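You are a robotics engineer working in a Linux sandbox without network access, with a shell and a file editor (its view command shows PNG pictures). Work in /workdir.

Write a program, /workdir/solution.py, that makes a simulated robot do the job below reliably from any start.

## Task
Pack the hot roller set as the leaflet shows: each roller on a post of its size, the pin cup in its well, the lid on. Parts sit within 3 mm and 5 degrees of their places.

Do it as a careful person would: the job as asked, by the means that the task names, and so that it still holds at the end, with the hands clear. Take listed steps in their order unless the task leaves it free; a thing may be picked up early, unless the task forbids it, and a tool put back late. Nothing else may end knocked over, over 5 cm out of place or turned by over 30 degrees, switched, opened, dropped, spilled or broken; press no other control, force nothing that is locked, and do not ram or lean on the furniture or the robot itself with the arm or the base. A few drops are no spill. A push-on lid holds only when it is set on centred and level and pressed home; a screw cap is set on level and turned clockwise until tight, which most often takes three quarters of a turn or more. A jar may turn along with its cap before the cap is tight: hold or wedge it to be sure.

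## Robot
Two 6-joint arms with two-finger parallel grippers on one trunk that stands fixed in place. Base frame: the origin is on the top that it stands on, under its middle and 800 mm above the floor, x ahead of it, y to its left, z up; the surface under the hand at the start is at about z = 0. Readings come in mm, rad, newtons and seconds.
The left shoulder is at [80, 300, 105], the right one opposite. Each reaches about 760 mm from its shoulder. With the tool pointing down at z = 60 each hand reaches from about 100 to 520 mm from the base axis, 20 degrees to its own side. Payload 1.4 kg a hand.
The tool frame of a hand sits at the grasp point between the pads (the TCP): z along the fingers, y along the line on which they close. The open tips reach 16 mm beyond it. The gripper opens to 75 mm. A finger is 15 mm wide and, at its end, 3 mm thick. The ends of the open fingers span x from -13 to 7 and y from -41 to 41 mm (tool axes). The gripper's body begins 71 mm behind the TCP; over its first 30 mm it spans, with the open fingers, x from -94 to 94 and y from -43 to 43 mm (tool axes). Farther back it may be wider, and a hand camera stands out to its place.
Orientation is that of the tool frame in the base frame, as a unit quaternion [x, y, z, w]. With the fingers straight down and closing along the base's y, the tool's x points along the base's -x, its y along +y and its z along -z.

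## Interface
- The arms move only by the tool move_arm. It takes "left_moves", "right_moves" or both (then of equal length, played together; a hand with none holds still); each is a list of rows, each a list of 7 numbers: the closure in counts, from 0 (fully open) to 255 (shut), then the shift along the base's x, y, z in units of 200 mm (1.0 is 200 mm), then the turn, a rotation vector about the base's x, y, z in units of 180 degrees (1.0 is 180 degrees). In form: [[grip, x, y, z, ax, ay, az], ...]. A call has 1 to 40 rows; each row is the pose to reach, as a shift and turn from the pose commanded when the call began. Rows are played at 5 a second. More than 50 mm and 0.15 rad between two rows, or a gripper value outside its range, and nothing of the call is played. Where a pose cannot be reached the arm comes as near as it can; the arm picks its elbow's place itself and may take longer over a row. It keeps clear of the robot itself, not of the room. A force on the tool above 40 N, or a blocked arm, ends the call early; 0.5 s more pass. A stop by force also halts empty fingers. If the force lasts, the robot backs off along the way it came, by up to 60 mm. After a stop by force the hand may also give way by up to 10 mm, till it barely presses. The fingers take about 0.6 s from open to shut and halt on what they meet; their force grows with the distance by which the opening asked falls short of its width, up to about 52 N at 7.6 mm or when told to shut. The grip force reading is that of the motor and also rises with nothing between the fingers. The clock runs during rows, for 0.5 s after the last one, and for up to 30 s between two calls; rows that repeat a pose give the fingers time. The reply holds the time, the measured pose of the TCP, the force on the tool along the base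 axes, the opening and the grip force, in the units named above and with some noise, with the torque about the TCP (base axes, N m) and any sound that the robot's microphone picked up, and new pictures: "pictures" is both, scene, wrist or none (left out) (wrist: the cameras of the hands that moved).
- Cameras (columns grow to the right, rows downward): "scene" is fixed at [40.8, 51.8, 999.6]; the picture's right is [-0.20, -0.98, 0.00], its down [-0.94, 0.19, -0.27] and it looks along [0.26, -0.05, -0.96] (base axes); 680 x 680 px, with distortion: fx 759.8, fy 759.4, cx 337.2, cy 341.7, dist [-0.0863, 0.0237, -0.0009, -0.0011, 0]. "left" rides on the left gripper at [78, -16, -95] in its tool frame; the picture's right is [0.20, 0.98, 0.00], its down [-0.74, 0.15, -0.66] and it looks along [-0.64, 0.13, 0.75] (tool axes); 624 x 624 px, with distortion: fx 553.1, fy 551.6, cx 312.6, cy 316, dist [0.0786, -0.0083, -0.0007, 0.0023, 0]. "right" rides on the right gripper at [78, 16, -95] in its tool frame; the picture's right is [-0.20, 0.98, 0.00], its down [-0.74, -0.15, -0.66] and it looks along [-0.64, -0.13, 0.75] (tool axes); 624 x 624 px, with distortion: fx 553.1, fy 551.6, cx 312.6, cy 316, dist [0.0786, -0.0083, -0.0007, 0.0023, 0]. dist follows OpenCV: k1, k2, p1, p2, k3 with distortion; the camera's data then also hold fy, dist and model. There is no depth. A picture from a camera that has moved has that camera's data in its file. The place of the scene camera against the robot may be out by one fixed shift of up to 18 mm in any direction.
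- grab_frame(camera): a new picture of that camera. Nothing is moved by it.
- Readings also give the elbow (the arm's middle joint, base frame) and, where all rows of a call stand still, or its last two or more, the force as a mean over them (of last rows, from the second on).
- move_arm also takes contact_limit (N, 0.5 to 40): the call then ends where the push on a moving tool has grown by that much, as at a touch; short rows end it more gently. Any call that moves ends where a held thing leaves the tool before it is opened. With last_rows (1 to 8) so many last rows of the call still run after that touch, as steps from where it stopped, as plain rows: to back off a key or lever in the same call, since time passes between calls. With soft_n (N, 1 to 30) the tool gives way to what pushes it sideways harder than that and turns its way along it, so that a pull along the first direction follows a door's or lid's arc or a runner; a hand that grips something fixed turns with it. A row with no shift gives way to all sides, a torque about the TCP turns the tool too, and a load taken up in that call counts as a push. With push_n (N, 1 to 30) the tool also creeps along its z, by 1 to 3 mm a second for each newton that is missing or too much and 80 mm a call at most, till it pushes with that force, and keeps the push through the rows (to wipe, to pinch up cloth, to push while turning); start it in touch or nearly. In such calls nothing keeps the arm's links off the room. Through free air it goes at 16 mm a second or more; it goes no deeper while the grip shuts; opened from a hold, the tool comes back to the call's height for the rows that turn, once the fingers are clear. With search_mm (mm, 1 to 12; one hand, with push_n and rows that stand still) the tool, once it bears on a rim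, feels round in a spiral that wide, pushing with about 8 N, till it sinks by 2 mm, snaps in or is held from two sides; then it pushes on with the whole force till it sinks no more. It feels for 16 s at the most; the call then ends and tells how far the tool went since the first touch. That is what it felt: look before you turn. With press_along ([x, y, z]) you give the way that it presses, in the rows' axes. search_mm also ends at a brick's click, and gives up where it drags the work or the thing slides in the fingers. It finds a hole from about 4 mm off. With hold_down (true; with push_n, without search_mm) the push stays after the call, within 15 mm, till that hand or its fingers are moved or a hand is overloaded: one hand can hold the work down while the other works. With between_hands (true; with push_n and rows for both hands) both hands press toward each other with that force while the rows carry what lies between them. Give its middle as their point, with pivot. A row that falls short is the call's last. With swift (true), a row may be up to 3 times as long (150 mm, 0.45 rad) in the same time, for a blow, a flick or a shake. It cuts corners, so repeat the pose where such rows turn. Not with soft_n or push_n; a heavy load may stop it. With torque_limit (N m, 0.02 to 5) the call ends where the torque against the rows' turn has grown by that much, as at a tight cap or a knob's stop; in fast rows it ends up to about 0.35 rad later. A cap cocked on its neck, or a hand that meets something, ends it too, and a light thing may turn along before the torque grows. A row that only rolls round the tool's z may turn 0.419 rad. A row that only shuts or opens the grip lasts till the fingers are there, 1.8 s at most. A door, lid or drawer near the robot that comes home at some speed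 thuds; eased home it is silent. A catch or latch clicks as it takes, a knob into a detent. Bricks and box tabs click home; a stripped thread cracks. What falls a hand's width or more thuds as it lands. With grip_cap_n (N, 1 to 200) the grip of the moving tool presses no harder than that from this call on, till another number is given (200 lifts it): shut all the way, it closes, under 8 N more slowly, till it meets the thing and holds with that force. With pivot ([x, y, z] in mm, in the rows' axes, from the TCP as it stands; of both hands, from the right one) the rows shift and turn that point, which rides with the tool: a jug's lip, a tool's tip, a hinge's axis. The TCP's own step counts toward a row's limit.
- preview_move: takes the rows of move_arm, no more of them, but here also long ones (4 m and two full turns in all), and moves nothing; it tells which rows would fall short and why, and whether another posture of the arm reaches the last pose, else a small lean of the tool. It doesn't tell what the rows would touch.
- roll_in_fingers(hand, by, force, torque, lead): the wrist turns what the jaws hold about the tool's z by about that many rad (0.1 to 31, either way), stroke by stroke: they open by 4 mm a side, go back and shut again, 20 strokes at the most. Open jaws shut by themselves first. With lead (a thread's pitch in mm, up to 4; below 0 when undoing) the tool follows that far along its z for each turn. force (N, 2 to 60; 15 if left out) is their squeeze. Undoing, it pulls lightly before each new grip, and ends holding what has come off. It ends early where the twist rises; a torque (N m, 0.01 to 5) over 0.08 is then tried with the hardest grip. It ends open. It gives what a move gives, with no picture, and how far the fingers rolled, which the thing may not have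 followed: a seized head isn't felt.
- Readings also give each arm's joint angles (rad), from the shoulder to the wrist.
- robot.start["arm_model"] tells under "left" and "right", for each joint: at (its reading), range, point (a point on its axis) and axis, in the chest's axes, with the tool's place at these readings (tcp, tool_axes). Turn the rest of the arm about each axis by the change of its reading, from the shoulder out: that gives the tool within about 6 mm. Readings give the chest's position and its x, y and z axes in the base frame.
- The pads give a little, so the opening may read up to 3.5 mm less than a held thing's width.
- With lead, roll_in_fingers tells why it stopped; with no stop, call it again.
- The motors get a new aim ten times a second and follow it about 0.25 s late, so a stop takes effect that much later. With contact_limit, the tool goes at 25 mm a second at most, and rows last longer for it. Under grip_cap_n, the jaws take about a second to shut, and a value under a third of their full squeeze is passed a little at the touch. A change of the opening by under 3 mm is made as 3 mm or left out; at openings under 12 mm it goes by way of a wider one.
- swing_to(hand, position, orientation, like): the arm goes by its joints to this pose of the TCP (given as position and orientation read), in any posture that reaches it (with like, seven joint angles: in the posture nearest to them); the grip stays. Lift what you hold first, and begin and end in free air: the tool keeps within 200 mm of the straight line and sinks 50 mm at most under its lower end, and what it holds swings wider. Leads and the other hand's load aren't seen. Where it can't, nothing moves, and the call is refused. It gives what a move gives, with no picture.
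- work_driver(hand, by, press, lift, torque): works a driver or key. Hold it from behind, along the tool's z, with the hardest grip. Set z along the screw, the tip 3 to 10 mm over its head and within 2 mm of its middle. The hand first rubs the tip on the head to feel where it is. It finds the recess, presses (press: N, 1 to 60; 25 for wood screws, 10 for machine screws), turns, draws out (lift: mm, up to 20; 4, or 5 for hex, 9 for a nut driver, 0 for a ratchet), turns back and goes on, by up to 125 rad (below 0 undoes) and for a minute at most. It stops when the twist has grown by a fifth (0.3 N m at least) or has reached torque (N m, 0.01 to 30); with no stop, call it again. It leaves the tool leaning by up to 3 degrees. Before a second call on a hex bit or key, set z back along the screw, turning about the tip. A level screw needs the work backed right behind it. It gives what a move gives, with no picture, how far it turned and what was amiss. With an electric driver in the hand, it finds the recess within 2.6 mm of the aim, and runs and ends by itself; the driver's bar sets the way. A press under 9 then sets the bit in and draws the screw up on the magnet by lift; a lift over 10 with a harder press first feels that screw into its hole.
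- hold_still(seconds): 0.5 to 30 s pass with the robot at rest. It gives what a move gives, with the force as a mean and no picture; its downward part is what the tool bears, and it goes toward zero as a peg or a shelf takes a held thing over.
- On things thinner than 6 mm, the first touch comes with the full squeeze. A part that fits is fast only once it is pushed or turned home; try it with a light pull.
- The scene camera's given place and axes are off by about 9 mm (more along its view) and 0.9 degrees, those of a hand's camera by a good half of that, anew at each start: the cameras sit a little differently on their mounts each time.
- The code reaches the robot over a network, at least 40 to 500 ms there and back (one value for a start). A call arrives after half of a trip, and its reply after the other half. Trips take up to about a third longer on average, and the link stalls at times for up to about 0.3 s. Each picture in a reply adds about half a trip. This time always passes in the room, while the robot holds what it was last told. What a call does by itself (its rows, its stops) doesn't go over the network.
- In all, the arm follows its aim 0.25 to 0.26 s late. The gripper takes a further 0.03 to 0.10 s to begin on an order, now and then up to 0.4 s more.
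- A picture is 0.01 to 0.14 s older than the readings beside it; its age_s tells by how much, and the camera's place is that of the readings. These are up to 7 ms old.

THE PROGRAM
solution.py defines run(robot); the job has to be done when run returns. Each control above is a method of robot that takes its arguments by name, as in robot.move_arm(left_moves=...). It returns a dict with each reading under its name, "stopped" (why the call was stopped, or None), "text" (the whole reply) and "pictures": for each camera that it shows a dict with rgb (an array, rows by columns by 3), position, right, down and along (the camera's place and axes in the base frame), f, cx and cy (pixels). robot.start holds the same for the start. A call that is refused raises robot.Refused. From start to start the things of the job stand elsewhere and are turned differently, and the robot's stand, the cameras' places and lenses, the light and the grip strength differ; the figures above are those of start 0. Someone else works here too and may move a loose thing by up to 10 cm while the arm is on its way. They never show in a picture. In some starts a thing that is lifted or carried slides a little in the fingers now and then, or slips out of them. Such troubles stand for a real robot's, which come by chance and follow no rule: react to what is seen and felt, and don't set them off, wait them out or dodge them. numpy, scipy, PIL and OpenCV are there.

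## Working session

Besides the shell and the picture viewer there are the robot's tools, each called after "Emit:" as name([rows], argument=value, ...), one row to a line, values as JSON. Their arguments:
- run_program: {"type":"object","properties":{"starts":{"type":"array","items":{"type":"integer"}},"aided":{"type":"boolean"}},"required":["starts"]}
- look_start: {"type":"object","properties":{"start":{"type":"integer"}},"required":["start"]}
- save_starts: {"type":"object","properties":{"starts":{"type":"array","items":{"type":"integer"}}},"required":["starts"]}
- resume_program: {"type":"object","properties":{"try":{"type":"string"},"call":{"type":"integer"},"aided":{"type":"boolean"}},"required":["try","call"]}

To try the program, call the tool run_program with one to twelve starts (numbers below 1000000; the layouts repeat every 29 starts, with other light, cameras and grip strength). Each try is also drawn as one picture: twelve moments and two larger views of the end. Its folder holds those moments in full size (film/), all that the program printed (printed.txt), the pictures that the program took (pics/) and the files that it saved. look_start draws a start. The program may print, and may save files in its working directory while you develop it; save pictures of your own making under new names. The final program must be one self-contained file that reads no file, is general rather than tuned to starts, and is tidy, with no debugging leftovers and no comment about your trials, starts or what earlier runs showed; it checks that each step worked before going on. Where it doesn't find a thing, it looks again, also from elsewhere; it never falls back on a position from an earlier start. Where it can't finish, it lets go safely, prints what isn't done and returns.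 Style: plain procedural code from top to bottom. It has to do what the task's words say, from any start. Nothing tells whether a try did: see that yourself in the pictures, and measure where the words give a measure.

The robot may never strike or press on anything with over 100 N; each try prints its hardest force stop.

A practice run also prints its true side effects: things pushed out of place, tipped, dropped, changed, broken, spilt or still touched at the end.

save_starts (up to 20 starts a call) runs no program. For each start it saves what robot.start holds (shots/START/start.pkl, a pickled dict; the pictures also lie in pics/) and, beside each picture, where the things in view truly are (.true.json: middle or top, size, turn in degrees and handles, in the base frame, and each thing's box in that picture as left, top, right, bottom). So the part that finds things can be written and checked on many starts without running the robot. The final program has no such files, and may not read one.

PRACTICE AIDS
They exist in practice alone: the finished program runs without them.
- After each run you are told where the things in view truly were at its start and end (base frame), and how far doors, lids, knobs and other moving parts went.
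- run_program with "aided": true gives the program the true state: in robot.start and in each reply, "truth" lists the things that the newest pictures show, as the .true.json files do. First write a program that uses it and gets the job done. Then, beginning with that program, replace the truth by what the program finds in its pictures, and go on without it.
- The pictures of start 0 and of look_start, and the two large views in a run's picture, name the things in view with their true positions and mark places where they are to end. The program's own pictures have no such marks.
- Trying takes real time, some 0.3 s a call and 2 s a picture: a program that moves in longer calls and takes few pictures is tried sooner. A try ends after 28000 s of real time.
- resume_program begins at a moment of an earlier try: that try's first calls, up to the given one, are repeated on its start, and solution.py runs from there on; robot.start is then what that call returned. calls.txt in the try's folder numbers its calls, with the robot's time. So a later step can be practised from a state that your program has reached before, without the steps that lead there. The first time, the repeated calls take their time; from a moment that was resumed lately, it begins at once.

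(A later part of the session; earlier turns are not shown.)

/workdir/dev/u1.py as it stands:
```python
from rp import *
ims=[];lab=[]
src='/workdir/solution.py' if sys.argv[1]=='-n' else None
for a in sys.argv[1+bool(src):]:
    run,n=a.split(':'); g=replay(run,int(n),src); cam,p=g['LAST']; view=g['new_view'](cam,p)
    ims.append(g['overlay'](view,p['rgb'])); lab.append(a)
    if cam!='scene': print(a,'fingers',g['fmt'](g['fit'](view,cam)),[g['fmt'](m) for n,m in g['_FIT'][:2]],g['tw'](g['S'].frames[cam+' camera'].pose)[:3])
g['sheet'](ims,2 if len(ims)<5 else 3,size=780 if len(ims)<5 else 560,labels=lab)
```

View /tmp/a.png

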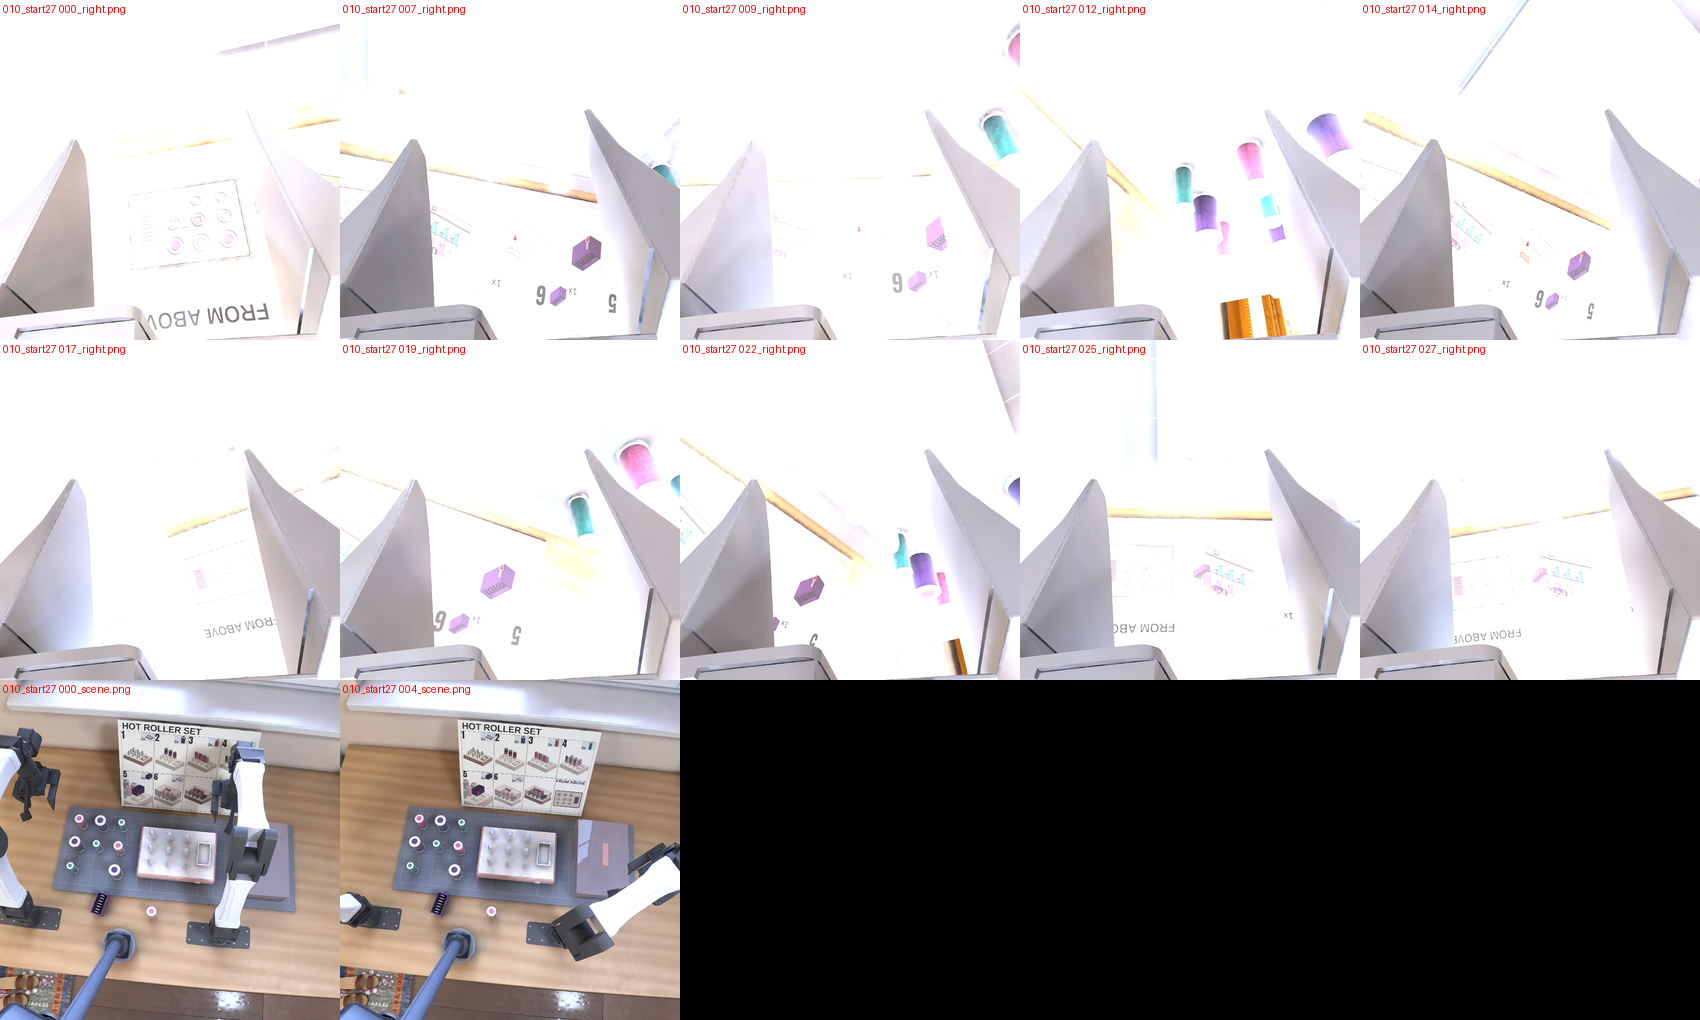

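```bash
cd /workdir/dev; python3 u1.py 010_start0:26 010_start0:37 010_start0:38 010_start0:45 010_start0:52 010_start0:54 >/dev/null && echo ok
```

```text
ok
```

View /tmp/a.png

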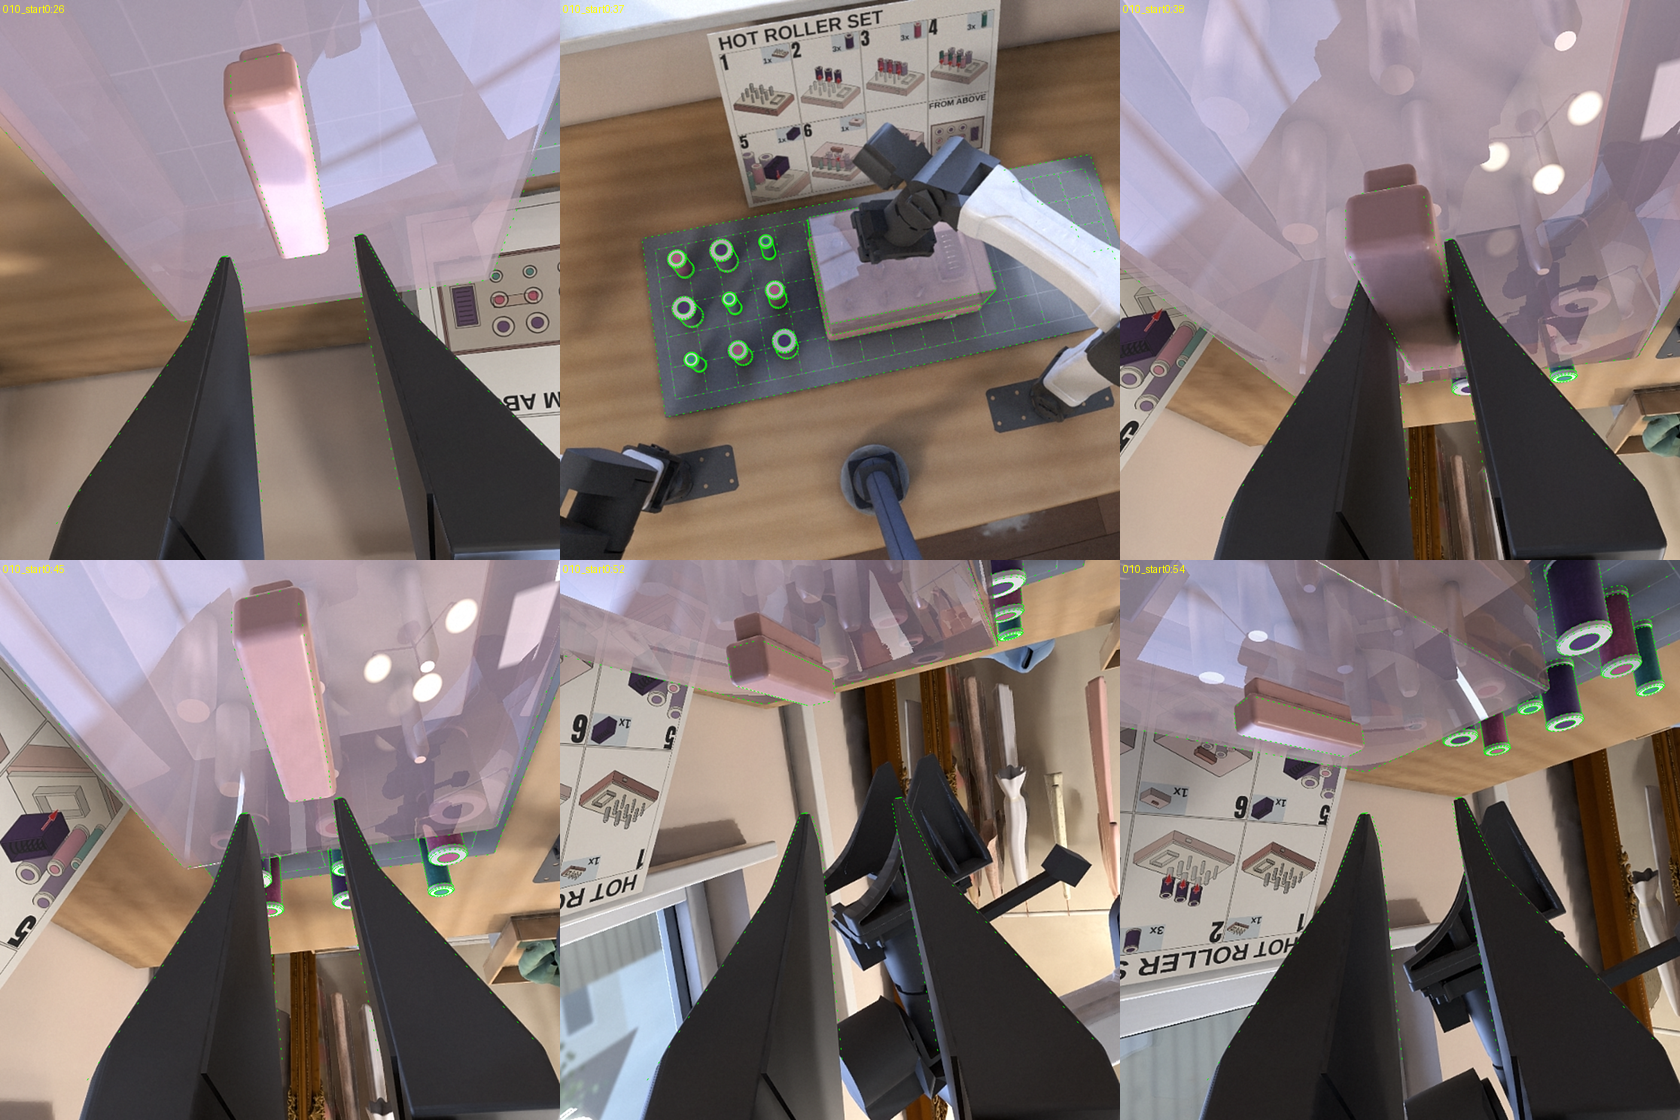

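```bash
cd /workdir/dev && wc -l p1.py p2.py p3.py hook.py && cat p1.py
```

```text
  630 p1.py
  444 p2.py
  270 p3.py
   66 hook.py
 1410 total
"""Pack the hot roller set: each roller on a post of its size, the pin cup in its well, the lid on.

One Kalman filter holds the errors of both arms, the places of the cameras and the poses of all
things.  Each picture corrects it through the things' edges, and each move is planned from it.
Lengths are in mm, angles in rad, poses are 4 x 4 matrices.
"""
from types import SimpleNamespace

import cv2
import numpy as np
from scipy.spatial import ConvexHull
from scipy.spatial.transform import Rotation

DEG = np.pi / 180
HANDS = ("left", "right")
SIZES = ("large", "medium", "small")
ROLLERS = [f"{size} roller {n}" for size in SIZES for n in (1, 2, 3)]
THINGS = ["case", "mat", *ROLLERS, "cup", "lid"]

# The set.  A thing's frame lies in the middle of its foot, with z up.
MAT_HALF, MAT_HEIGHT = (149.3, 394.4), 5.0
PLATE_TOP, POST_TOP, WELL_Y, WELL_TOP, LID_SEAT = 43.8, 94.0, -84.5, 55.6, 36.1
POST_X = {"large": 44.0, "medium": -4.0, "small": -46.0}
POST_Y = (85.0, 30.0, -25.0)
POST_RADIUS = {"large": 9.0, "medium": 7.0, "small": 5.0}
FLANGE_RADIUS = {"large": 18.0, "medium": 14.5, "small": 11.0}
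BODY_RADIUS = {size: radius - 0.92 for size, radius in FLANGE_RADIUS.items()}
DISC_RADIUS = {"large": 9.85, "medium": 8.0, "small": 6.0}
ROLLER_HEIGHT = 62.0
CUP_HALF, CUP_HEIGHT = (33.8, 16.8), 39.7
LID_HALF, LID_HEIGHT = (121.5, 81.5), 80.0
HANDLE_HALF, HANDLE_FOOT, HANDLE_TOP = (35.0, 8.0), 92.0, 106.0
PURPLE, PINK, TEAL, SALMON, WHITE, DULL, TINTED, DARK, LIGHT = range(9)
ROLLER_COLOUR = {"large": PURPLE, "medium": PINK, "small": TEAL}

# The arms.  Per joint: friction's dead band, scatter of a move, backlash, and bending under the arm's weight.
JOINTS = [0, 1, 3, 4, 5, 6]
UPRIGHT = np.array([0, 0, 90, 90, 90, 0]) * DEG
DEAD_BAND = np.array([0.2, 0.63, 0.5, 0.34, 0.34, 0.28]) * DEG
SCATTER = np.array([0.2, 0.25, 0.32, 0.24, 0.23, 0.18]) * DEG
BACKLASH = np.array([0.16, 0.03, 0.01, 0.03, 0.07, 0.05]) * DEG
BENDING = np.array([0, 0.0009, 0.0015, 0.003, 0, 0])
FULL_OPENING = 75.0

S = SimpleNamespace()


class Setback(Exception):
    """A step did not work out."""


# ---------------------------------------------------------------------------- poses

def unit(v):
    return v / np.maximum(np.linalg.norm(v, axis=-1, keepdims=True), 1e-9)


def pose(position=(0, 0, 0), turn=(0, 0, 0)):
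    """Poses from positions and rotation vectors; either may be a batch."""
    position, turn = np.broadcast_arrays(np.asarray(position, float), np.asarray(turn, float))
    T = np.zeros(position.shape[:-1] + (4, 4))
    T[..., :3, :3] = Rotation.from_rotvec(turn.reshape(-1, 3).copy()).as_matrix().reshape(turn.shape + (3,))
    T[..., :3, 3], T[..., 3, 3] = position, 1
    return T


def about(axis, angle):
    """Turns about the x, y or z axis."""
    return pose(turn=np.multiply.outer(angle, np.eye(3)["xyz".index(axis)]))


def from_twist(twist):
    return pose(twist[..., :3], twist[..., 3:])


def to_twist(T):
    return np.r_[T[:3, 3], Rotation.from_matrix(T[:3, :3]).as_rotvec()]


def inverse(T):
    return np.linalg.inv(T)


def carry(T, points):
    """Points moved by a pose or by each of a batch of poses."""
    return points @ np.swapaxes(T[..., :3, :3], -1, -2) + T[..., None, :3, 3]


def adjoint(T):
    R = T[:3, :3]
    return np.block([[R, np.cross(T[:3, 3], R.T).T], [np.zeros((3, 3)), R]])


def from_axes(position, axes):
    return pose(position, Rotation.from_matrix(np.array(axes, float).T).as_rotvec())


# ---------------------------------------------------------------------------- arm kinematics

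def forward(arm, q):
    """Tool pose, joint axes and points on them, seen from the arm's base; q may be a batch."""
    T, axes, points = pose(np.zeros(np.shape(q)[:-1] + (3,))), [], []
    for axis, point, angle in zip(arm.axes, arm.points, np.moveaxis(q - arm.at, -1, 0)):
        axes.append(T[..., :3, :3] @ axis)
        points.append(T[..., :3, :3] @ point + T[..., :3, 3])
        T = T @ pose(point, np.multiply.outer(angle, axis)) @ pose(-point)
    return T @ arm.tool, np.array(axes), np.array(points)


def new_arm(model, chest):
    """An arm's model, restated for the posture in which its axes lie along the base's."""
    points = np.array(model["point"], float)[JOINTS] + chest
    base = points[0] * (1, 1, 0)
    arm = SimpleNamespace(base=base, points=points - base, axes=unit(np.array(model["axis"], float)[JOINTS]),
                          at=np.array(model["at"])[JOINTS], limits=np.array(model["range"])[JOINTS],
                          tool=from_axes(model["tcp"] + chest - base, model["tool_axes"]),
                          offsets=np.zeros(6), lash=np.zeros(6), sag=np.zeros(6), q=None, aim=None,
                          width=FULL_OPENING, opening=FULL_OPENING, parked=False,
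                          fingers_seen=False, calibrated=False, barred=[])
    arm.tool, arm.axes, arm.points = forward(arm, UPRIGHT)
    arm.at = UPRIGHT
    return arm


def backward(arm, T):
    """Joint angles for a batch of tool poses, elbow up; NaN where out of reach."""
    shoulder, elbow, wrist = (complex(p[0], p[2]) for p in arm.points[1:4])
    centre = np.array([arm.points[5, 0], 0, arm.points[4, 2]])
    moved = T @ inverse(arm.tool)
    target = carry(moved, centre[None])[..., 0, :]
    yaw = np.arctan2(target[..., 1], target[..., 0])
    M = about("z", -yaw) @ moved
    pitch = np.arctan2(M[..., 0, 2], M[..., 2, 2])
    lean = -np.arcsin(np.clip(M[..., 1, 2], -1, 1))
    roll = np.arctan2(M[..., 1, 0], M[..., 1, 1])
    upper, fore = elbow - shoulder, wrist - elbow
    reach = (np.hypot(target[..., 0], target[..., 1]) + 1j * target[..., 2] - shoulder
             - (complex(centre[0], centre[2]) - wrist) * np.exp(-1j * pitch))
    cosine = (abs(reach) ** 2 - abs(upper) ** 2 - abs(fore) ** 2) / (2 * abs(upper) * abs(fore))
    bend = np.arccos(np.clip(cosine, -1, 1)) - np.angle(upper / fore)
    lift = np.angle((upper + fore * np.exp(-1j * bend)) / reach)
    signs = np.sign([arm.axes[0, 2], 1, 1, 1, arm.axes[4, 0], arm.axes[5, 2]])
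    q = UPRIGHT + signs * np.stack([yaw, lift, bend, pitch - lift - bend, lean, roll], -1)
    return np.where(np.abs(cosine)[..., None] < 1, q, np.nan)


def true_joints(arm, q):
    """Where the joints stand when they read q."""
    tool, _, p = forward(arm, q)
    weights = (((p[1] + p[2]) / 2, 0.012, 2), ((p[2] + p[3]) / 2, 0.009, 3), (p[4], 0.005, 4),
               (carry(tool, np.array([[-30, 0, -110]]))[0], 0.009, 6))
    radial = unit(p[3] * (1, 1, 0))
    torque = sum(weight * ((centre - p) @ radial) * (np.arange(6) < last) for centre, weight, last in weights)
    return q + arm.offsets + BENDING * torque - arm.lash


# ---------------------------------------------------------------------------- the filter

def kind_of(name):
    return name.split()[0]


def slot(name):
    first = 6 * S.slots.index(name)
    return slice(first, first + 6)


def loosen(name, shift, turn):
    """Add doubt to a frame's pose, along and about its own axes."""
    doubt = np.r_[np.broadcast_to(shift, 3), np.broadcast_to(turn, 3)]
    doubt[5] *= kind_of(name) not in SIZES
    S.cov[slot(name), slot(name)] += np.diag(doubt ** 2)


def set_frame(name, parent, T, shift, turn):
    """Begin a frame anew at the pose T on its parent, with this much doubt."""
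    S.frames[name] = SimpleNamespace(parent=parent, pose=T)
    S.cov[slot(name), :] = S.cov[:, slot(name)] = 0
    loosen(name, shift, turn)


def locate(name):
    """A frame's pose in the room, and how its twist depends on the filter's errors."""
    if name is None:
        return np.eye(4), np.zeros((6, len(S.cov)))
    frame = S.frames[name]
    T, slope = locate(frame.parent)
    if name in HANDS:
        arm = S.arms[name]
        tool, axes, points = forward(arm, true_joints(arm, arm.q))
        slope[:, slot(name + " joints")] += adjoint(T) @ np.hstack([np.cross(points, axes), axes]).T
        T = T @ tool
    T = T @ frame.pose
    slope[:, slot(name)] += adjoint(T)
    return T, slope


def where(name):
    return locate(name)[0]


def relation(camera, name):
    """A frame's pose as a camera should see it, and its slope in the frame's own axes."""
    (C, camera_slope), (T, slope) = locate(camera), locate(name)
    return inverse(C) @ T, adjoint(inverse(T)) @ (slope - camera_slope)


def correct(camera, name, match):
    """Take a fitted pose into the filter."""
    applied = np.zeros(len(S.cov))
    for _ in range(3):
        expected, slope = relation(camera, name)
        gain = S.cov @ slope.T @ np.linalg.inv(np.eye(6) + match.weight @ slope @ S.cov @ slope.T)
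        gap = to_twist(inverse(match.pose) @ expected) - slope @ applied
        step = gain @ (match.pull - match.weight @ gap) - applied
        applied += step
        for key, frame in S.frames.items():
            frame.pose = frame.pose @ from_twist(step[slot(key)])
        for hand, arm in S.arms.items():
            arm.offsets = arm.offsets + step[slot(hand + " joints")]
    S.cov -= gain @ match.weight @ slope @ S.cov
    S.cov = (S.cov + S.cov.T) / 2


def take_readings(reply):
    for hand, arm in S.arms.items():
        q = np.array(reply[hand + "_joint angles"])[JOINTS]
        change = np.zeros(6) if arm.q is None else q - arm.q
        arm.lash = np.clip(arm.lash + change, -BACKLASH, BACKLASH)
        arm.q, arm.width = q, reply[hand + "_gripper_width"]
        arm.aim = q + arm.sag if arm.aim is None else arm.aim
        if np.abs(change).max() > 0.0015:
            drift = DEG * np.sqrt(0.02 ** 2 + 0.08 ** 2 * np.linalg.norm(change))
            loosen(hand + " joints", drift, drift)


def picture_pose(picture):
    return from_axes(picture["position"], [picture["right"], picture["down"], picture["along"]])


def begin(robot):
    """Set the filter up from the first readings."""
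    start = robot.start
    S.robot, S.frames, S.packed, S.rng = robot, {}, {}, np.random.default_rng(0)
    S.slots = [hand + part for hand in HANDS for part in ("", " base", " joints", " camera")]
    S.slots += ["scene camera", *THINGS]
    S.cov = np.zeros((6 * len(S.slots),) * 2)
    chest = np.array(start["chest position"], float)
    S.arms = {hand: new_arm(start["arm_model"][hand], chest) for hand in HANDS}
    take_readings(start)
    for hand, arm in S.arms.items():
        mount = inverse(pose(arm.base) @ forward(arm, arm.q)[0]) @ picture_pose(start["pictures"][hand])
        set_frame(hand + " base", None, pose(arm.base), (12, 6, 5), 1.0 * DEG)
        set_frame(hand, hand + " base", np.eye(4), 3, 0.7 * DEG)
        set_frame(hand + " camera", hand, mount, (3.5, 3.5, 7), 0.4 * DEG)
        loosen(hand + " joints", 0.8 * DEG, np.array([3.2, 2.2, 2.2]) * DEG)
    set_frame("scene camera", None, picture_pose(start["pictures"]["scene"]), (9, 9, 14), 0.8 * DEG)


# ---------------------------------------------------------------------------- shapes

def line(a, b, count, stripe=0):
    """Edge samples: point, direction, and whether it is a bright stripe rather than a step."""
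    a, b = np.array(a, float), np.array(b, float)
    along = (np.arange(count)[:, None] + 0.5) / count
    return np.c_[a + (b - a) * along, np.tile([*unit(b - a), stripe], (count, 1))]


def ring(x, y, z, radius, count):
    a = (np.arange(count) + 0.5) * 2 * np.pi / count
    return np.c_[x + radius * np.cos(a), y + radius * np.sin(a), z + 0 * a, -np.sin(a), np.cos(a), 0 * a, 0 * a]


def flanks(x, y, low, high, eye, count):
    """The two outlines of an upright cone between the (height, radius) pairs low and high."""
    (z0, r0), (z1, r1) = low, high
    towards = complex(eye[0] - x, eye[1] - y)
    cosine = (r0 + (r1 - r0) * (eye[2] - z0) / (z1 - z0)) / max(abs(towards), 1e-6)
    if abs(cosine) >= 1:
        return []
    angles = np.angle(towards) + np.arccos(cosine) * np.array([1, -1])
    return [line((x + r0 * c, y + r0 * s, z0), (x + r1 * c, y + r1 * s, z1), count)
            for c, s in zip(np.cos(angles), np.sin(angles))]


def box_edges(centre, half, spacing, rounding=0.0, eye=None, faces=(1, -1, 0)):
    """Edges round the top (1), round the foot (-1) and at the corners (0); rounded ones only as outlines."""
    X, Y, Z = np.eye(3)
    pairs = [(side, up * Z) for up in faces if up for side in (X, -X, Y, -Y)]
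    pairs += [(a, b) for a in (X, -X) for b in (Y, -Y) if 0 in faces]
    edges = []
    for first, second in pairs:
        middle = centre + (first + second) * (np.array(half) - rounding)
        along = np.cross(first, second) * (np.array(half) - rounding - 1)
        if rounding:
            a, b = (eye - middle) @ first - rounding, (eye - middle) @ second - rounding
            if a * b >= 0:
                continue
            middle = middle + rounding * unit(abs(b) * first + abs(a) * second)
        edges.append(line(middle - along, middle + along, int(2 * np.linalg.norm(along) / spacing) + 1))
    return edges


def rim(y, z, half, spacing):
    return box_edges((0, y, z), (*half, 0), spacing, faces=(1,))


def outline(name, eye):
    """Samples of the edges that a thing, or a hand's fingers, can show to an eye."""
    kind = kind_of(name)
    if kind in SIZES:
        flange, body = FLANGE_RADIUS[kind], BODY_RADIUS[kind]
        edges = [ring(0, 0, z, radius, 22) for z, radius in (
            (62.1, DISC_RADIUS[kind]), (62, flange - 1.15), (61.1, flange), (58, flange), (6.35, body),
            (4.15, flange), (0.2, flange))]
        edges += flanks(0, 0, (7, body), (56, body), eye, 16)
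    elif kind == "case":
        edges = box_edges((0, 0, 19.5), (85, 125, 16.6), 9, 8.3, eye)
        edges += box_edges((0, 0, 39.6), (78.35, 118.4, 4.2), 6, 1.0, eye, faces=(1,))
        edges += rim(0, 35.5, (78.35, 118.4), 6)
        edges += rim(WELL_Y, WELL_TOP, (37.8, 22.3), 5) + rim(WELL_Y, WELL_TOP, (34.8, 19.3), 5)
        for size, x in POST_X.items():
            r = POST_RADIUS[size] - 0.05
            for y in POST_Y:
                edges += [ring(x, y, POST_TOP, r - 2.5, 12), ring(x, y, PLATE_TOP, r, 8)]
                edges += flanks(x, y, (46, r), (88, r), eye, 7) + flanks(x, y, (89, r), (94, r - 2.5), eye, 2)
    elif kind == "mat":
        edges = rim(0, 0, MAT_HALF, 11)
        edges += [line((x, -375, 0), (x, 375, 0), 60, 1) for x in range(-125, 126, 50)]
        edges += [line((-125, y, 0), (125, y, 0), 20, 1) for y in range(-375, 376, 50)]
    elif kind == "cup":
        edges = box_edges((0, 0, CUP_HEIGHT / 2), (*CUP_HALF, CUP_HEIGHT / 2), 4)
        edges += rim(0, CUP_HEIGHT, (31.5, 14.6), 5)
    elif kind == "lid":
        edges = box_edges((0, 0, LID_HEIGHT / 2), (*LID_HALF, LID_HEIGHT / 2), 6, faces=(1, -1))
        edges += box_edges((0, 0, LID_HEIGHT / 2), (*LID_HALF, LID_HEIGHT / 2), 6, 2.0, eye, faces=(0,))
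        edges += box_edges((0, 0, HANDLE_FOOT + 7), (*HANDLE_HALF, 7), 3, 1.5, eye)
    else:
        edges, w = [], S.arms[name].width / 2
        for s in (1, -1):
            edges += [line((7.7, s * (w + 2.2), 12.1), (7.7, s * (w + 6.7), -13.6), 16),
< truncated lines 348-360 >
def walls(half, heights, spacing, colour):
    return [patch([rim(0, z, half, spacing)[n] for z in heights], normal, colour)
            for n, normal in enumerate(((1, 0, 0), (-1, 0, 0), (0, 1, 0), (0, -1, 0)))]


def skin(kind):
    """Samples of the colours on and around a thing."""
    up = (0, 0, 1)
    if kind in SIZES:
        colour, flange, disc = ROLLER_COLOUR[kind], FLANGE_RADIUS[kind], DISC_RADIUS[kind]
        around = ring(0, 0, 0, 1, 10)[:, :3]
        parts = [patch([ring(0, 0, 62, disc / 2, 6)], up, colour),
                 patch([ring(0, 0, 62, (disc + flange) / 2, 8)], up, WHITE)]
        parts += [patch([around * BODY_RADIUS[kind] + (0, 0, z)], around, colour) for z in (11, 24, 38, 51)]
        parts += [patch([around * flange + (0, 0, z)], around, WHITE) for z in (2, 60)]
    elif kind == "case":
        parts = [patch(rim(0, PLATE_TOP, (68, 108), 28), up, WHITE), patch(rim(0, 0, (112, 140), 50), up, DULL),
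                 *walls((85, 125), [20], 28, SALMON)]
    elif kind == "cup":
        parts = [patch(rim(0, CUP_HEIGHT, (30, 13.5), 9), up, PURPLE), *walls(CUP_HALF, [10, 30], 14, PURPLE)]
    elif kind == "lid":
        parts = [patch(rim(0, HANDLE_TOP, (31, 4), 6), up, SALMON), *walls(HANDLE_HALF, [99], 14, SALMON),
                 patch(rim(0, LID_HEIGHT, (110, 70), 40), up, TINTED)]
    elif kind in HANDS:
        w = S.arms[kind].width / 2
        parts = [patch([(7.7, side * (w + y), z) for side in (1, -1) for z in (8, 0, -8, -16)], (1, 0, -1), colour)
                 for y, colour in ((1.5, DARK), (10, LIGHT))]
        parts += [patch([(-5 - z, side * (w - y), 13 - 1.15 * z) for side in (1, -1) for z in (3, 9, 15, 21)],
                        (1, 0, -1), colour) for y, colour in ((-2, DARK), (3, LIGHT))]
    else:
        parts = [np.zeros((0, 7))]
    return np.vstack(parts)


def hull(points):
    """A convex solid as 18 planes (n, d): inside, n . p + d < 0 for all of them."""
    planes = np.unique(ConvexHull(np.vstack(points)[:, :3]).equations.round(5) + 0.0, axis=0)
    return np.resize(planes, (18, 4))


def block(half, low, high, y=0):
    return hull([(a * half[0], y + b * half[1], z) for a in (1, -1) for b in (1, -1) for z in (low, high)])


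def column(radius, low, high, x=0, y=0):
    return hull([ring(x, y, low, radius, 16), ring(x, y, high, radius, 16)])


def solids(kind):
    """The opaque parts of a thing."""
    if kind in SIZES:
        flange = FLANGE_RADIUS[kind]
        return [column(BODY_RADIUS[kind], 0, 61), column(flange, 58, 61), column(flange - 1.15, 58, 62),
                column(flange, 0.2, 4.1)]
    if kind == "case":
        posts = [column(POST_RADIUS[size] - cut, 40, top, x, y) for size, x in POST_X.items() for y in POST_Y
                 for cut, top in ((0, 89), (2.5, POST_TOP))]
        return [block((82.5, 122.5), 5, 33.5), block((78, 118), 0, PLATE_TOP - 0.3),
                block((37.8, 22.3), 40, WELL_TOP, WELL_Y), *posts]
    if kind == "cup":
        return [block(CUP_HALF, 0, CUP_HEIGHT)]
    if kind == "lid":
        return [block(np.subtract(LID_HALF, 0.6), 0, LID_HEIGHT), block((30, 5), LID_HEIGHT, HANDLE_TOP - 1),
                block(np.subtract(HANDLE_HALF, 0.4), HANDLE_FOOT + 0.4, HANDLE_TOP - 0.4)]
    return [block(MAT_HALF, -MAT_HEIGHT, -1.5)]


def finger_corners(width):
    """Cross-sections of both fingers from the tip to the gripper's body, in the tool frame."""
    sections = ((13.1, -5, 7.7, 2.2), (-13.6, -28, 7.7, 6.7), (-64, -72, 8.3, 27.5))
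    return np.array([[[(x, side * (width / 2 + y), z) for x in (far, near) for y in (0, thick)]
                      for z, far, near, thick in sections] for side in (1, -1)])


def placed(planes, T):
    return np.array(planes) @ inverse(T)


def rod(a, b, radius):
    axis = unit(b - a)
    tilt = unit(np.cross((0, 0, 1), axis)) * np.arccos(axis[2])
    return placed([column(radius, -radius, np.linalg.norm(b - a) + radius)], pose(a, tilt))


def arm_solids(hand):
    arm, tool = S.arms[hand], where(hand)
    fingers = [hull(finger[n:n + 2]) for finger in finger_corners(arm.width) for n in (0, 1)]
    joints = carry(where(hand + " base"), forward(arm, true_joints(arm, arm.q))[2])
    return np.concatenate([placed(fingers + [GRIPPER_BODY], tool),
                           *(rod(a, b, 38) for a, b in zip(joints[1:4], joints[2:5]))])


SOLIDS = {kind_of(name): np.array(solids(kind_of(name))) for name in THINGS}
GRIPPER_BODY = placed([block((40, 55), -190, -64)], pose((-44, 0, 0)))[0]


# ---------------------------------------------------------------------------- pictures

def ramp(value, low, high):
    return np.clip((value - low) / (high - low), 0, 1)


def colour_maps(rgb):
    """How well each pixel suits each colour; hues are judged round a slightly blue grey."""
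    smooth = cv2.GaussianBlur(rgb.astype(np.float32), (0, 0), 0.7)
    red, green, blue = np.moveaxis(np.log(smooth + 12), 2, 0)
    chroma = (red - green - 0.01) + 1j * (blue - green - 0.06)
    strength = np.abs(chroma)
    hues = [ramp(strength, 0.05, 0.15) * ramp(np.abs(np.angle(chroma * np.exp(-1j * hue * DEG))) / DEG, wide + 12, wide)
            for hue, wide in ((62, 20), (22, 13), (185, 28), (-13, 15))]
    white = ramp(smooth.min(2), 95, 165) * ramp(strength, 0.26, 0.16)
    tinted = ramp(0.83 * chroma.real + 0.55 * chroma.imag, 0.04, 0.1)
    dark = ramp(smooth.max(2), 100, 55)
    return np.dstack([*hues, white, 1 - white, tinted, dark, 1 - dark]).astype(np.float32)


def edge_directions(image):
    """Per pixel: the doubled angle of the edge through it, as a vector no longer than one."""
    gx, gy = (cv2.Sobel(image, cv2.CV_32F, n, 1 - n, scale=1 / 8) for n in (1, 0))
    xx, xy, yy = (cv2.GaussianBlur(v.sum(2), (0, 0), 1.2) for v in (gx * gx, gx * gy, gy * gy))
    return np.dstack([xx - yy, 2 * xy]) / (np.hypot(xx - yy, 2 * xy) + 0.012 ** 2)[..., None]


def new_view(camera, picture):
    image = cv2.GaussianBlur(np.sqrt(picture["rgb"].astype(np.float32) / 255 + 0.02), (0, 0), 0.8)
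    return SimpleNamespace(camera=camera + " camera", image=image, size=np.array(image.shape[1::-1]),
                           colours=colour_maps(picture["rgb"]), directions=edge_directions(image),
                           focal=(float(picture["f"]), float(picture.get("fy", picture["f"]))),
                           centre=(float(picture["cx"]), float(picture["cy"])),
                           distortion=[float(k) for k in picture.get("dist", [0] * 4)[:4]])


def project(view, points):
    """Pixels of points given in the camera's frame."""
    k1, k2, p1, p2 = view.distortion
    depth = np.maximum(points[..., 2], 1)
    x, y = np.clip(points[..., 0] / depth, -1, 1), np.clip(points[..., 1] / depth, -1, 1)
    r2 = x * x + y * y
    scale = 1 + (k1 + k2 * r2) * r2 + 2 * (p1 * y + p2 * x)
    return np.stack([(x * scale + p2 * r2) * view.focal[0] + view.centre[0],
                     (y * scale + p1 * r2) * view.focal[1] + view.centre[1]], -1)


def sample(maps, pixels, channel):
    """Values of a stack of maps at pixels, zero outside the picture."""
    u, v = (pixels[..., n].round().astype(int) for n in (0, 1))
    inside = (u >= 0) & (u < maps.shape[1]) & (v >= 0) & (v < maps.shape[0])
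    return maps[v * inside, u * inside, channel] * inside


def hidden(points, planes, grown):
    """Which points a camera at the origin cannot see for the solids, grown by so much."""
    slope = np.einsum("spk,nk->nsp", planes[..., :3], points, optimize=True)
    crossing = (grown - planes[..., 3]) / np.where(slope == 0, 1e-9, slope)
    enters = np.where(slope < 0, crossing, -np.inf).max(2)
    leaves = np.where(slope >= 0, crossing, np.inf).min(2)
    return ((enters < leaves) & (enters < 1) & (leaves > 0)).any(1)


def blockers(view, name):
    """The solids of the arms and of all other things, in the camera's frame."""
    parts = [arm_solids(hand) for hand in HANDS if hand != name]
    parts += [placed(SOLIDS[kind_of(other)], where(other)) for other in THINGS if other in S.frames and other != name]
    return np.concatenate(parts) @ where(view.camera)


def in_sight(view, name, seen, samples, others, border=-4):
    """Those samples of a thing at the pose `seen` that are inside the picture and not hidden."""
    points = carry(seen, samples[:, :3])
    pixels = project(view, points)
    keep = (points[:, 2] > 20) & ((pixels > -border) & (pixels < view.size + border)).all(1)
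    samples, points = samples[keep], points[keep]
    keep = ~hidden(points, others, 0.3)
    if name in THINGS:
        keep &= ~hidden(points, placed(SOLIDS[kind_of(name)], seen), -0.15)
    return samples[keep]


def edges_in_sight(view, name, seen, others, border=-4):
    """Visible edge samples, their pixels and normals there, and the pixels' slope by the thing's twist."""
    edges = in_sight(view, name, seen, outline(name, inverse(seen)[:3, 3]), others, border)
    pixels = project(view, carry(seen, edges[:, :3]))
    tangents = project(view, carry(seen, edges[:, :3] + 0.1 * edges[:, 3:6])) - pixels
    normals = unit(tangents[:, ::-1] * (1, -1))
    steps = np.repeat([0.05, 0.0005], 3)
    moved = project(view, carry(seen @ from_twist(np.diag(steps)), edges[:, :3])) - pixels
    return edges, pixels, normals, (moved * normals).sum(2).T / steps


def colour_match(view, poses, samples, maps):
    """For each pose, how well the colours suit the samples that face the camera."""
    poses, samples = poses.astype(np.float32), samples.astype(np.float32)
    points = carry(poses, samples[:, :3])
    normals = samples[:, 3:6] @ np.swapaxes(poses[:, :3, :3], 1, 2)
    facing = np.clip(-(normals * unit(points)).sum(2) - 0.15, 0, 0.5)
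    return (facing * sample(maps, project(view, points), samples[:, 6].astype(int))).sum(1) / (facing.sum(1) + 1e-6)


def lock_on(view, name, expected, spread, others):
    """Search by ever finer random draws, where a thing may be too far off for its edges to be followed."""
    edges, _, normals, slopes = edges_in_sight(view, name, expected, others, 50)
    blur = np.sqrt(((slopes @ spread) * slopes).sum(1).mean()) / 3 if len(edges) > 20 else 0
    if blur < 0.8:
        return expected
    lines_unique = 3 * blur * np.median(carry(expected, edges[:, :3])[:, 2]) / view.focal[0] < 10
    chosen = S.rng.permutation(np.flatnonzero((edges[:, 6] == 0) | lines_unique))[:260]
    points, (nx, ny) = edges[chosen, :3].astype(np.float32), normals[chosen].T
    colours = in_sight(view, name, expected, skin(kind_of(name)), others, 50)
    values, vectors = np.linalg.eigh(spread)
    root = vectors * np.sqrt(np.maximum(values, 0))
    draws = 1.2 * S.rng.normal(size=(int(np.clip(400 * blur, 600, 5000)), 6))
    for stage, keep in enumerate((60, 40, 24, 12, 6, 1)):
        sigma = max(min(blur, 14) * 0.68 ** stage, 1.2)
        poses = expected @ from_twist(draws @ root.T)
        pixels = project(view, carry(poses.astype(np.float32), points))
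        directions = cv2.GaussianBlur(view.directions, (0, 0), sigma)
        score = (sample(directions, pixels, 0) * (nx * nx - ny * ny) + sample(directions, pixels, 1) * 2 * nx * ny)
        score = score.mean(1) - 0.002 * (draws ** 2).sum(1)
        if len(colours):
            score += 0.5 * colour_match(view, poses, colours, view.colours)
        best = draws[np.argsort(-score)[:keep]]
        children = np.repeat(best, 720 // keep, 0)
        draws = np.vstack([best, children + 0.4 * 0.62 ** stage * S.rng.normal(size=children.shape)])
    return expected @ from_twist(root @ best[0])


def edge_candidates(view, pixels, normals, stripes, span):
    """Offsets and merits of the four strongest edges across each sample."""
    across = np.arange(-span - 3, span + 4)[:, None] * normals[:, None]
    profile = 0
    for along in (-1.5, 0, 1.5):
        at = (pixels[:, None] + across + along * normals[:, None, ::-1] * (1, -1)).astype(np.float32)
        profile = profile + cv2.remap(view.image, at, None, cv2.INTER_LINEAR, borderMode=cv2.BORDER_REPLICATE) / 3
    step = np.linalg.norm(profile[:, 4:-2] - profile[:, 2:-4], axis=2) / 2
    grey = profile.sum(2) / 1.73
    stripe = grey[:, 3:-3] / 2 - np.maximum(grey[:, :-6], grey[:, 6:]) / 4 - (grey[:, :-6] + grey[:, 6:]) / 8
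    strength = np.where(stripes[:, None] > 0, np.maximum(stripe, 0), step)
    before, here, after = strength[:, :-2], strength[:, 1:-1], strength[:, 2:]
    peaks = np.where((here > before) & (here >= after), here, 0)
    fraction = np.clip((before - after) / 2 / np.minimum(before - 2 * here + after, -1e-9), -0.5, 0.5)
    order = np.argsort(-peaks, 1)[:, :4]
    peaks = np.take_along_axis(peaks, order, 1)
    return order - span + 1 + np.take_along_axis(fraction, order, 1), peaks ** 2 / (peaks ** 2 + 0.008 ** 2)


def fit(view, name):
    """Fit a thing's edges to a picture.  Gives None where too little of it is in sight."""
    expected, slope = relation(view.camera, name)
    spread = slope @ S.cov @ slope.T
    others = blockers(view, name)
    seen = lock_on(view, name, expected, spread, others)
    for span in (9, 6, 4, 3):
        edges, pixels, normals, slopes = edges_in_sight(view, name, seen, others)
        if len(edges) < 25:
            return None
        offsets, merits = edge_candidates(view, pixels, normals, edges[:, 6], span)
        swelling = ((pixels - pixels.mean(0)) * normals).sum(1) / np.linalg.norm(pixels.std(0))
        prior, twist, swell = to_twist(inverse(seen) @ expected), np.zeros(6), 0
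        for sigma in np.geomspace(span / 2.5, max(0.6, span / 6), 7):
            shares = merits * np.exp(-0.5 * ((offsets - (slopes @ twist + swell * swelling)[:, None]) / sigma) ** 2)
            shares /= shares.sum(1, keepdims=True) + 0.15
            terms = np.c_[slopes, swelling, (shares * offsets).sum(1) / (shares.sum(1) + 1e-9)]
            sums = terms.T @ (terms * shares.sum(1, keepdims=True)) * min(1, 40 / (shares.sum() + 1e-9)) / sigma ** 2
            # Blur makes a thing look a little larger or smaller; that must not be taken for distance.
            blame = sums[6] / (sums[6, 6] + 1 / 0.4 ** 2)
            sums -= np.outer(sums[6], blame)
            weight, pull = sums[:6, :6], sums[:6, 7]
            twist = prior + spread @ np.linalg.solve(np.eye(6) + weight @ spread, pull - weight @ prior)
            swell = blame[7] - blame[:6] @ twist
        seen = seen @ from_twist(twist)
    colours = in_sight(view, name, seen, skin(kind_of(name)), others)
    colour = colour_match(view, seen[None], colours, view.colours)[0] if len(colours) > 3 else None
    borne, asked = normals.T @ (normals * shares.sum(1, keepdims=True)), normals.T @ normals
    weakest = np.linalg.eigvals(np.linalg.solve(asked + 2 * np.eye(2), borne + np.eye(2))).real.min()
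    return SimpleNamespace(pose=seen, weight=weight, pull=pull - weight @ twist, count=len(edges),
                           support=shares.sum(1).mean(), weakest=weakest, colour=colour)
```

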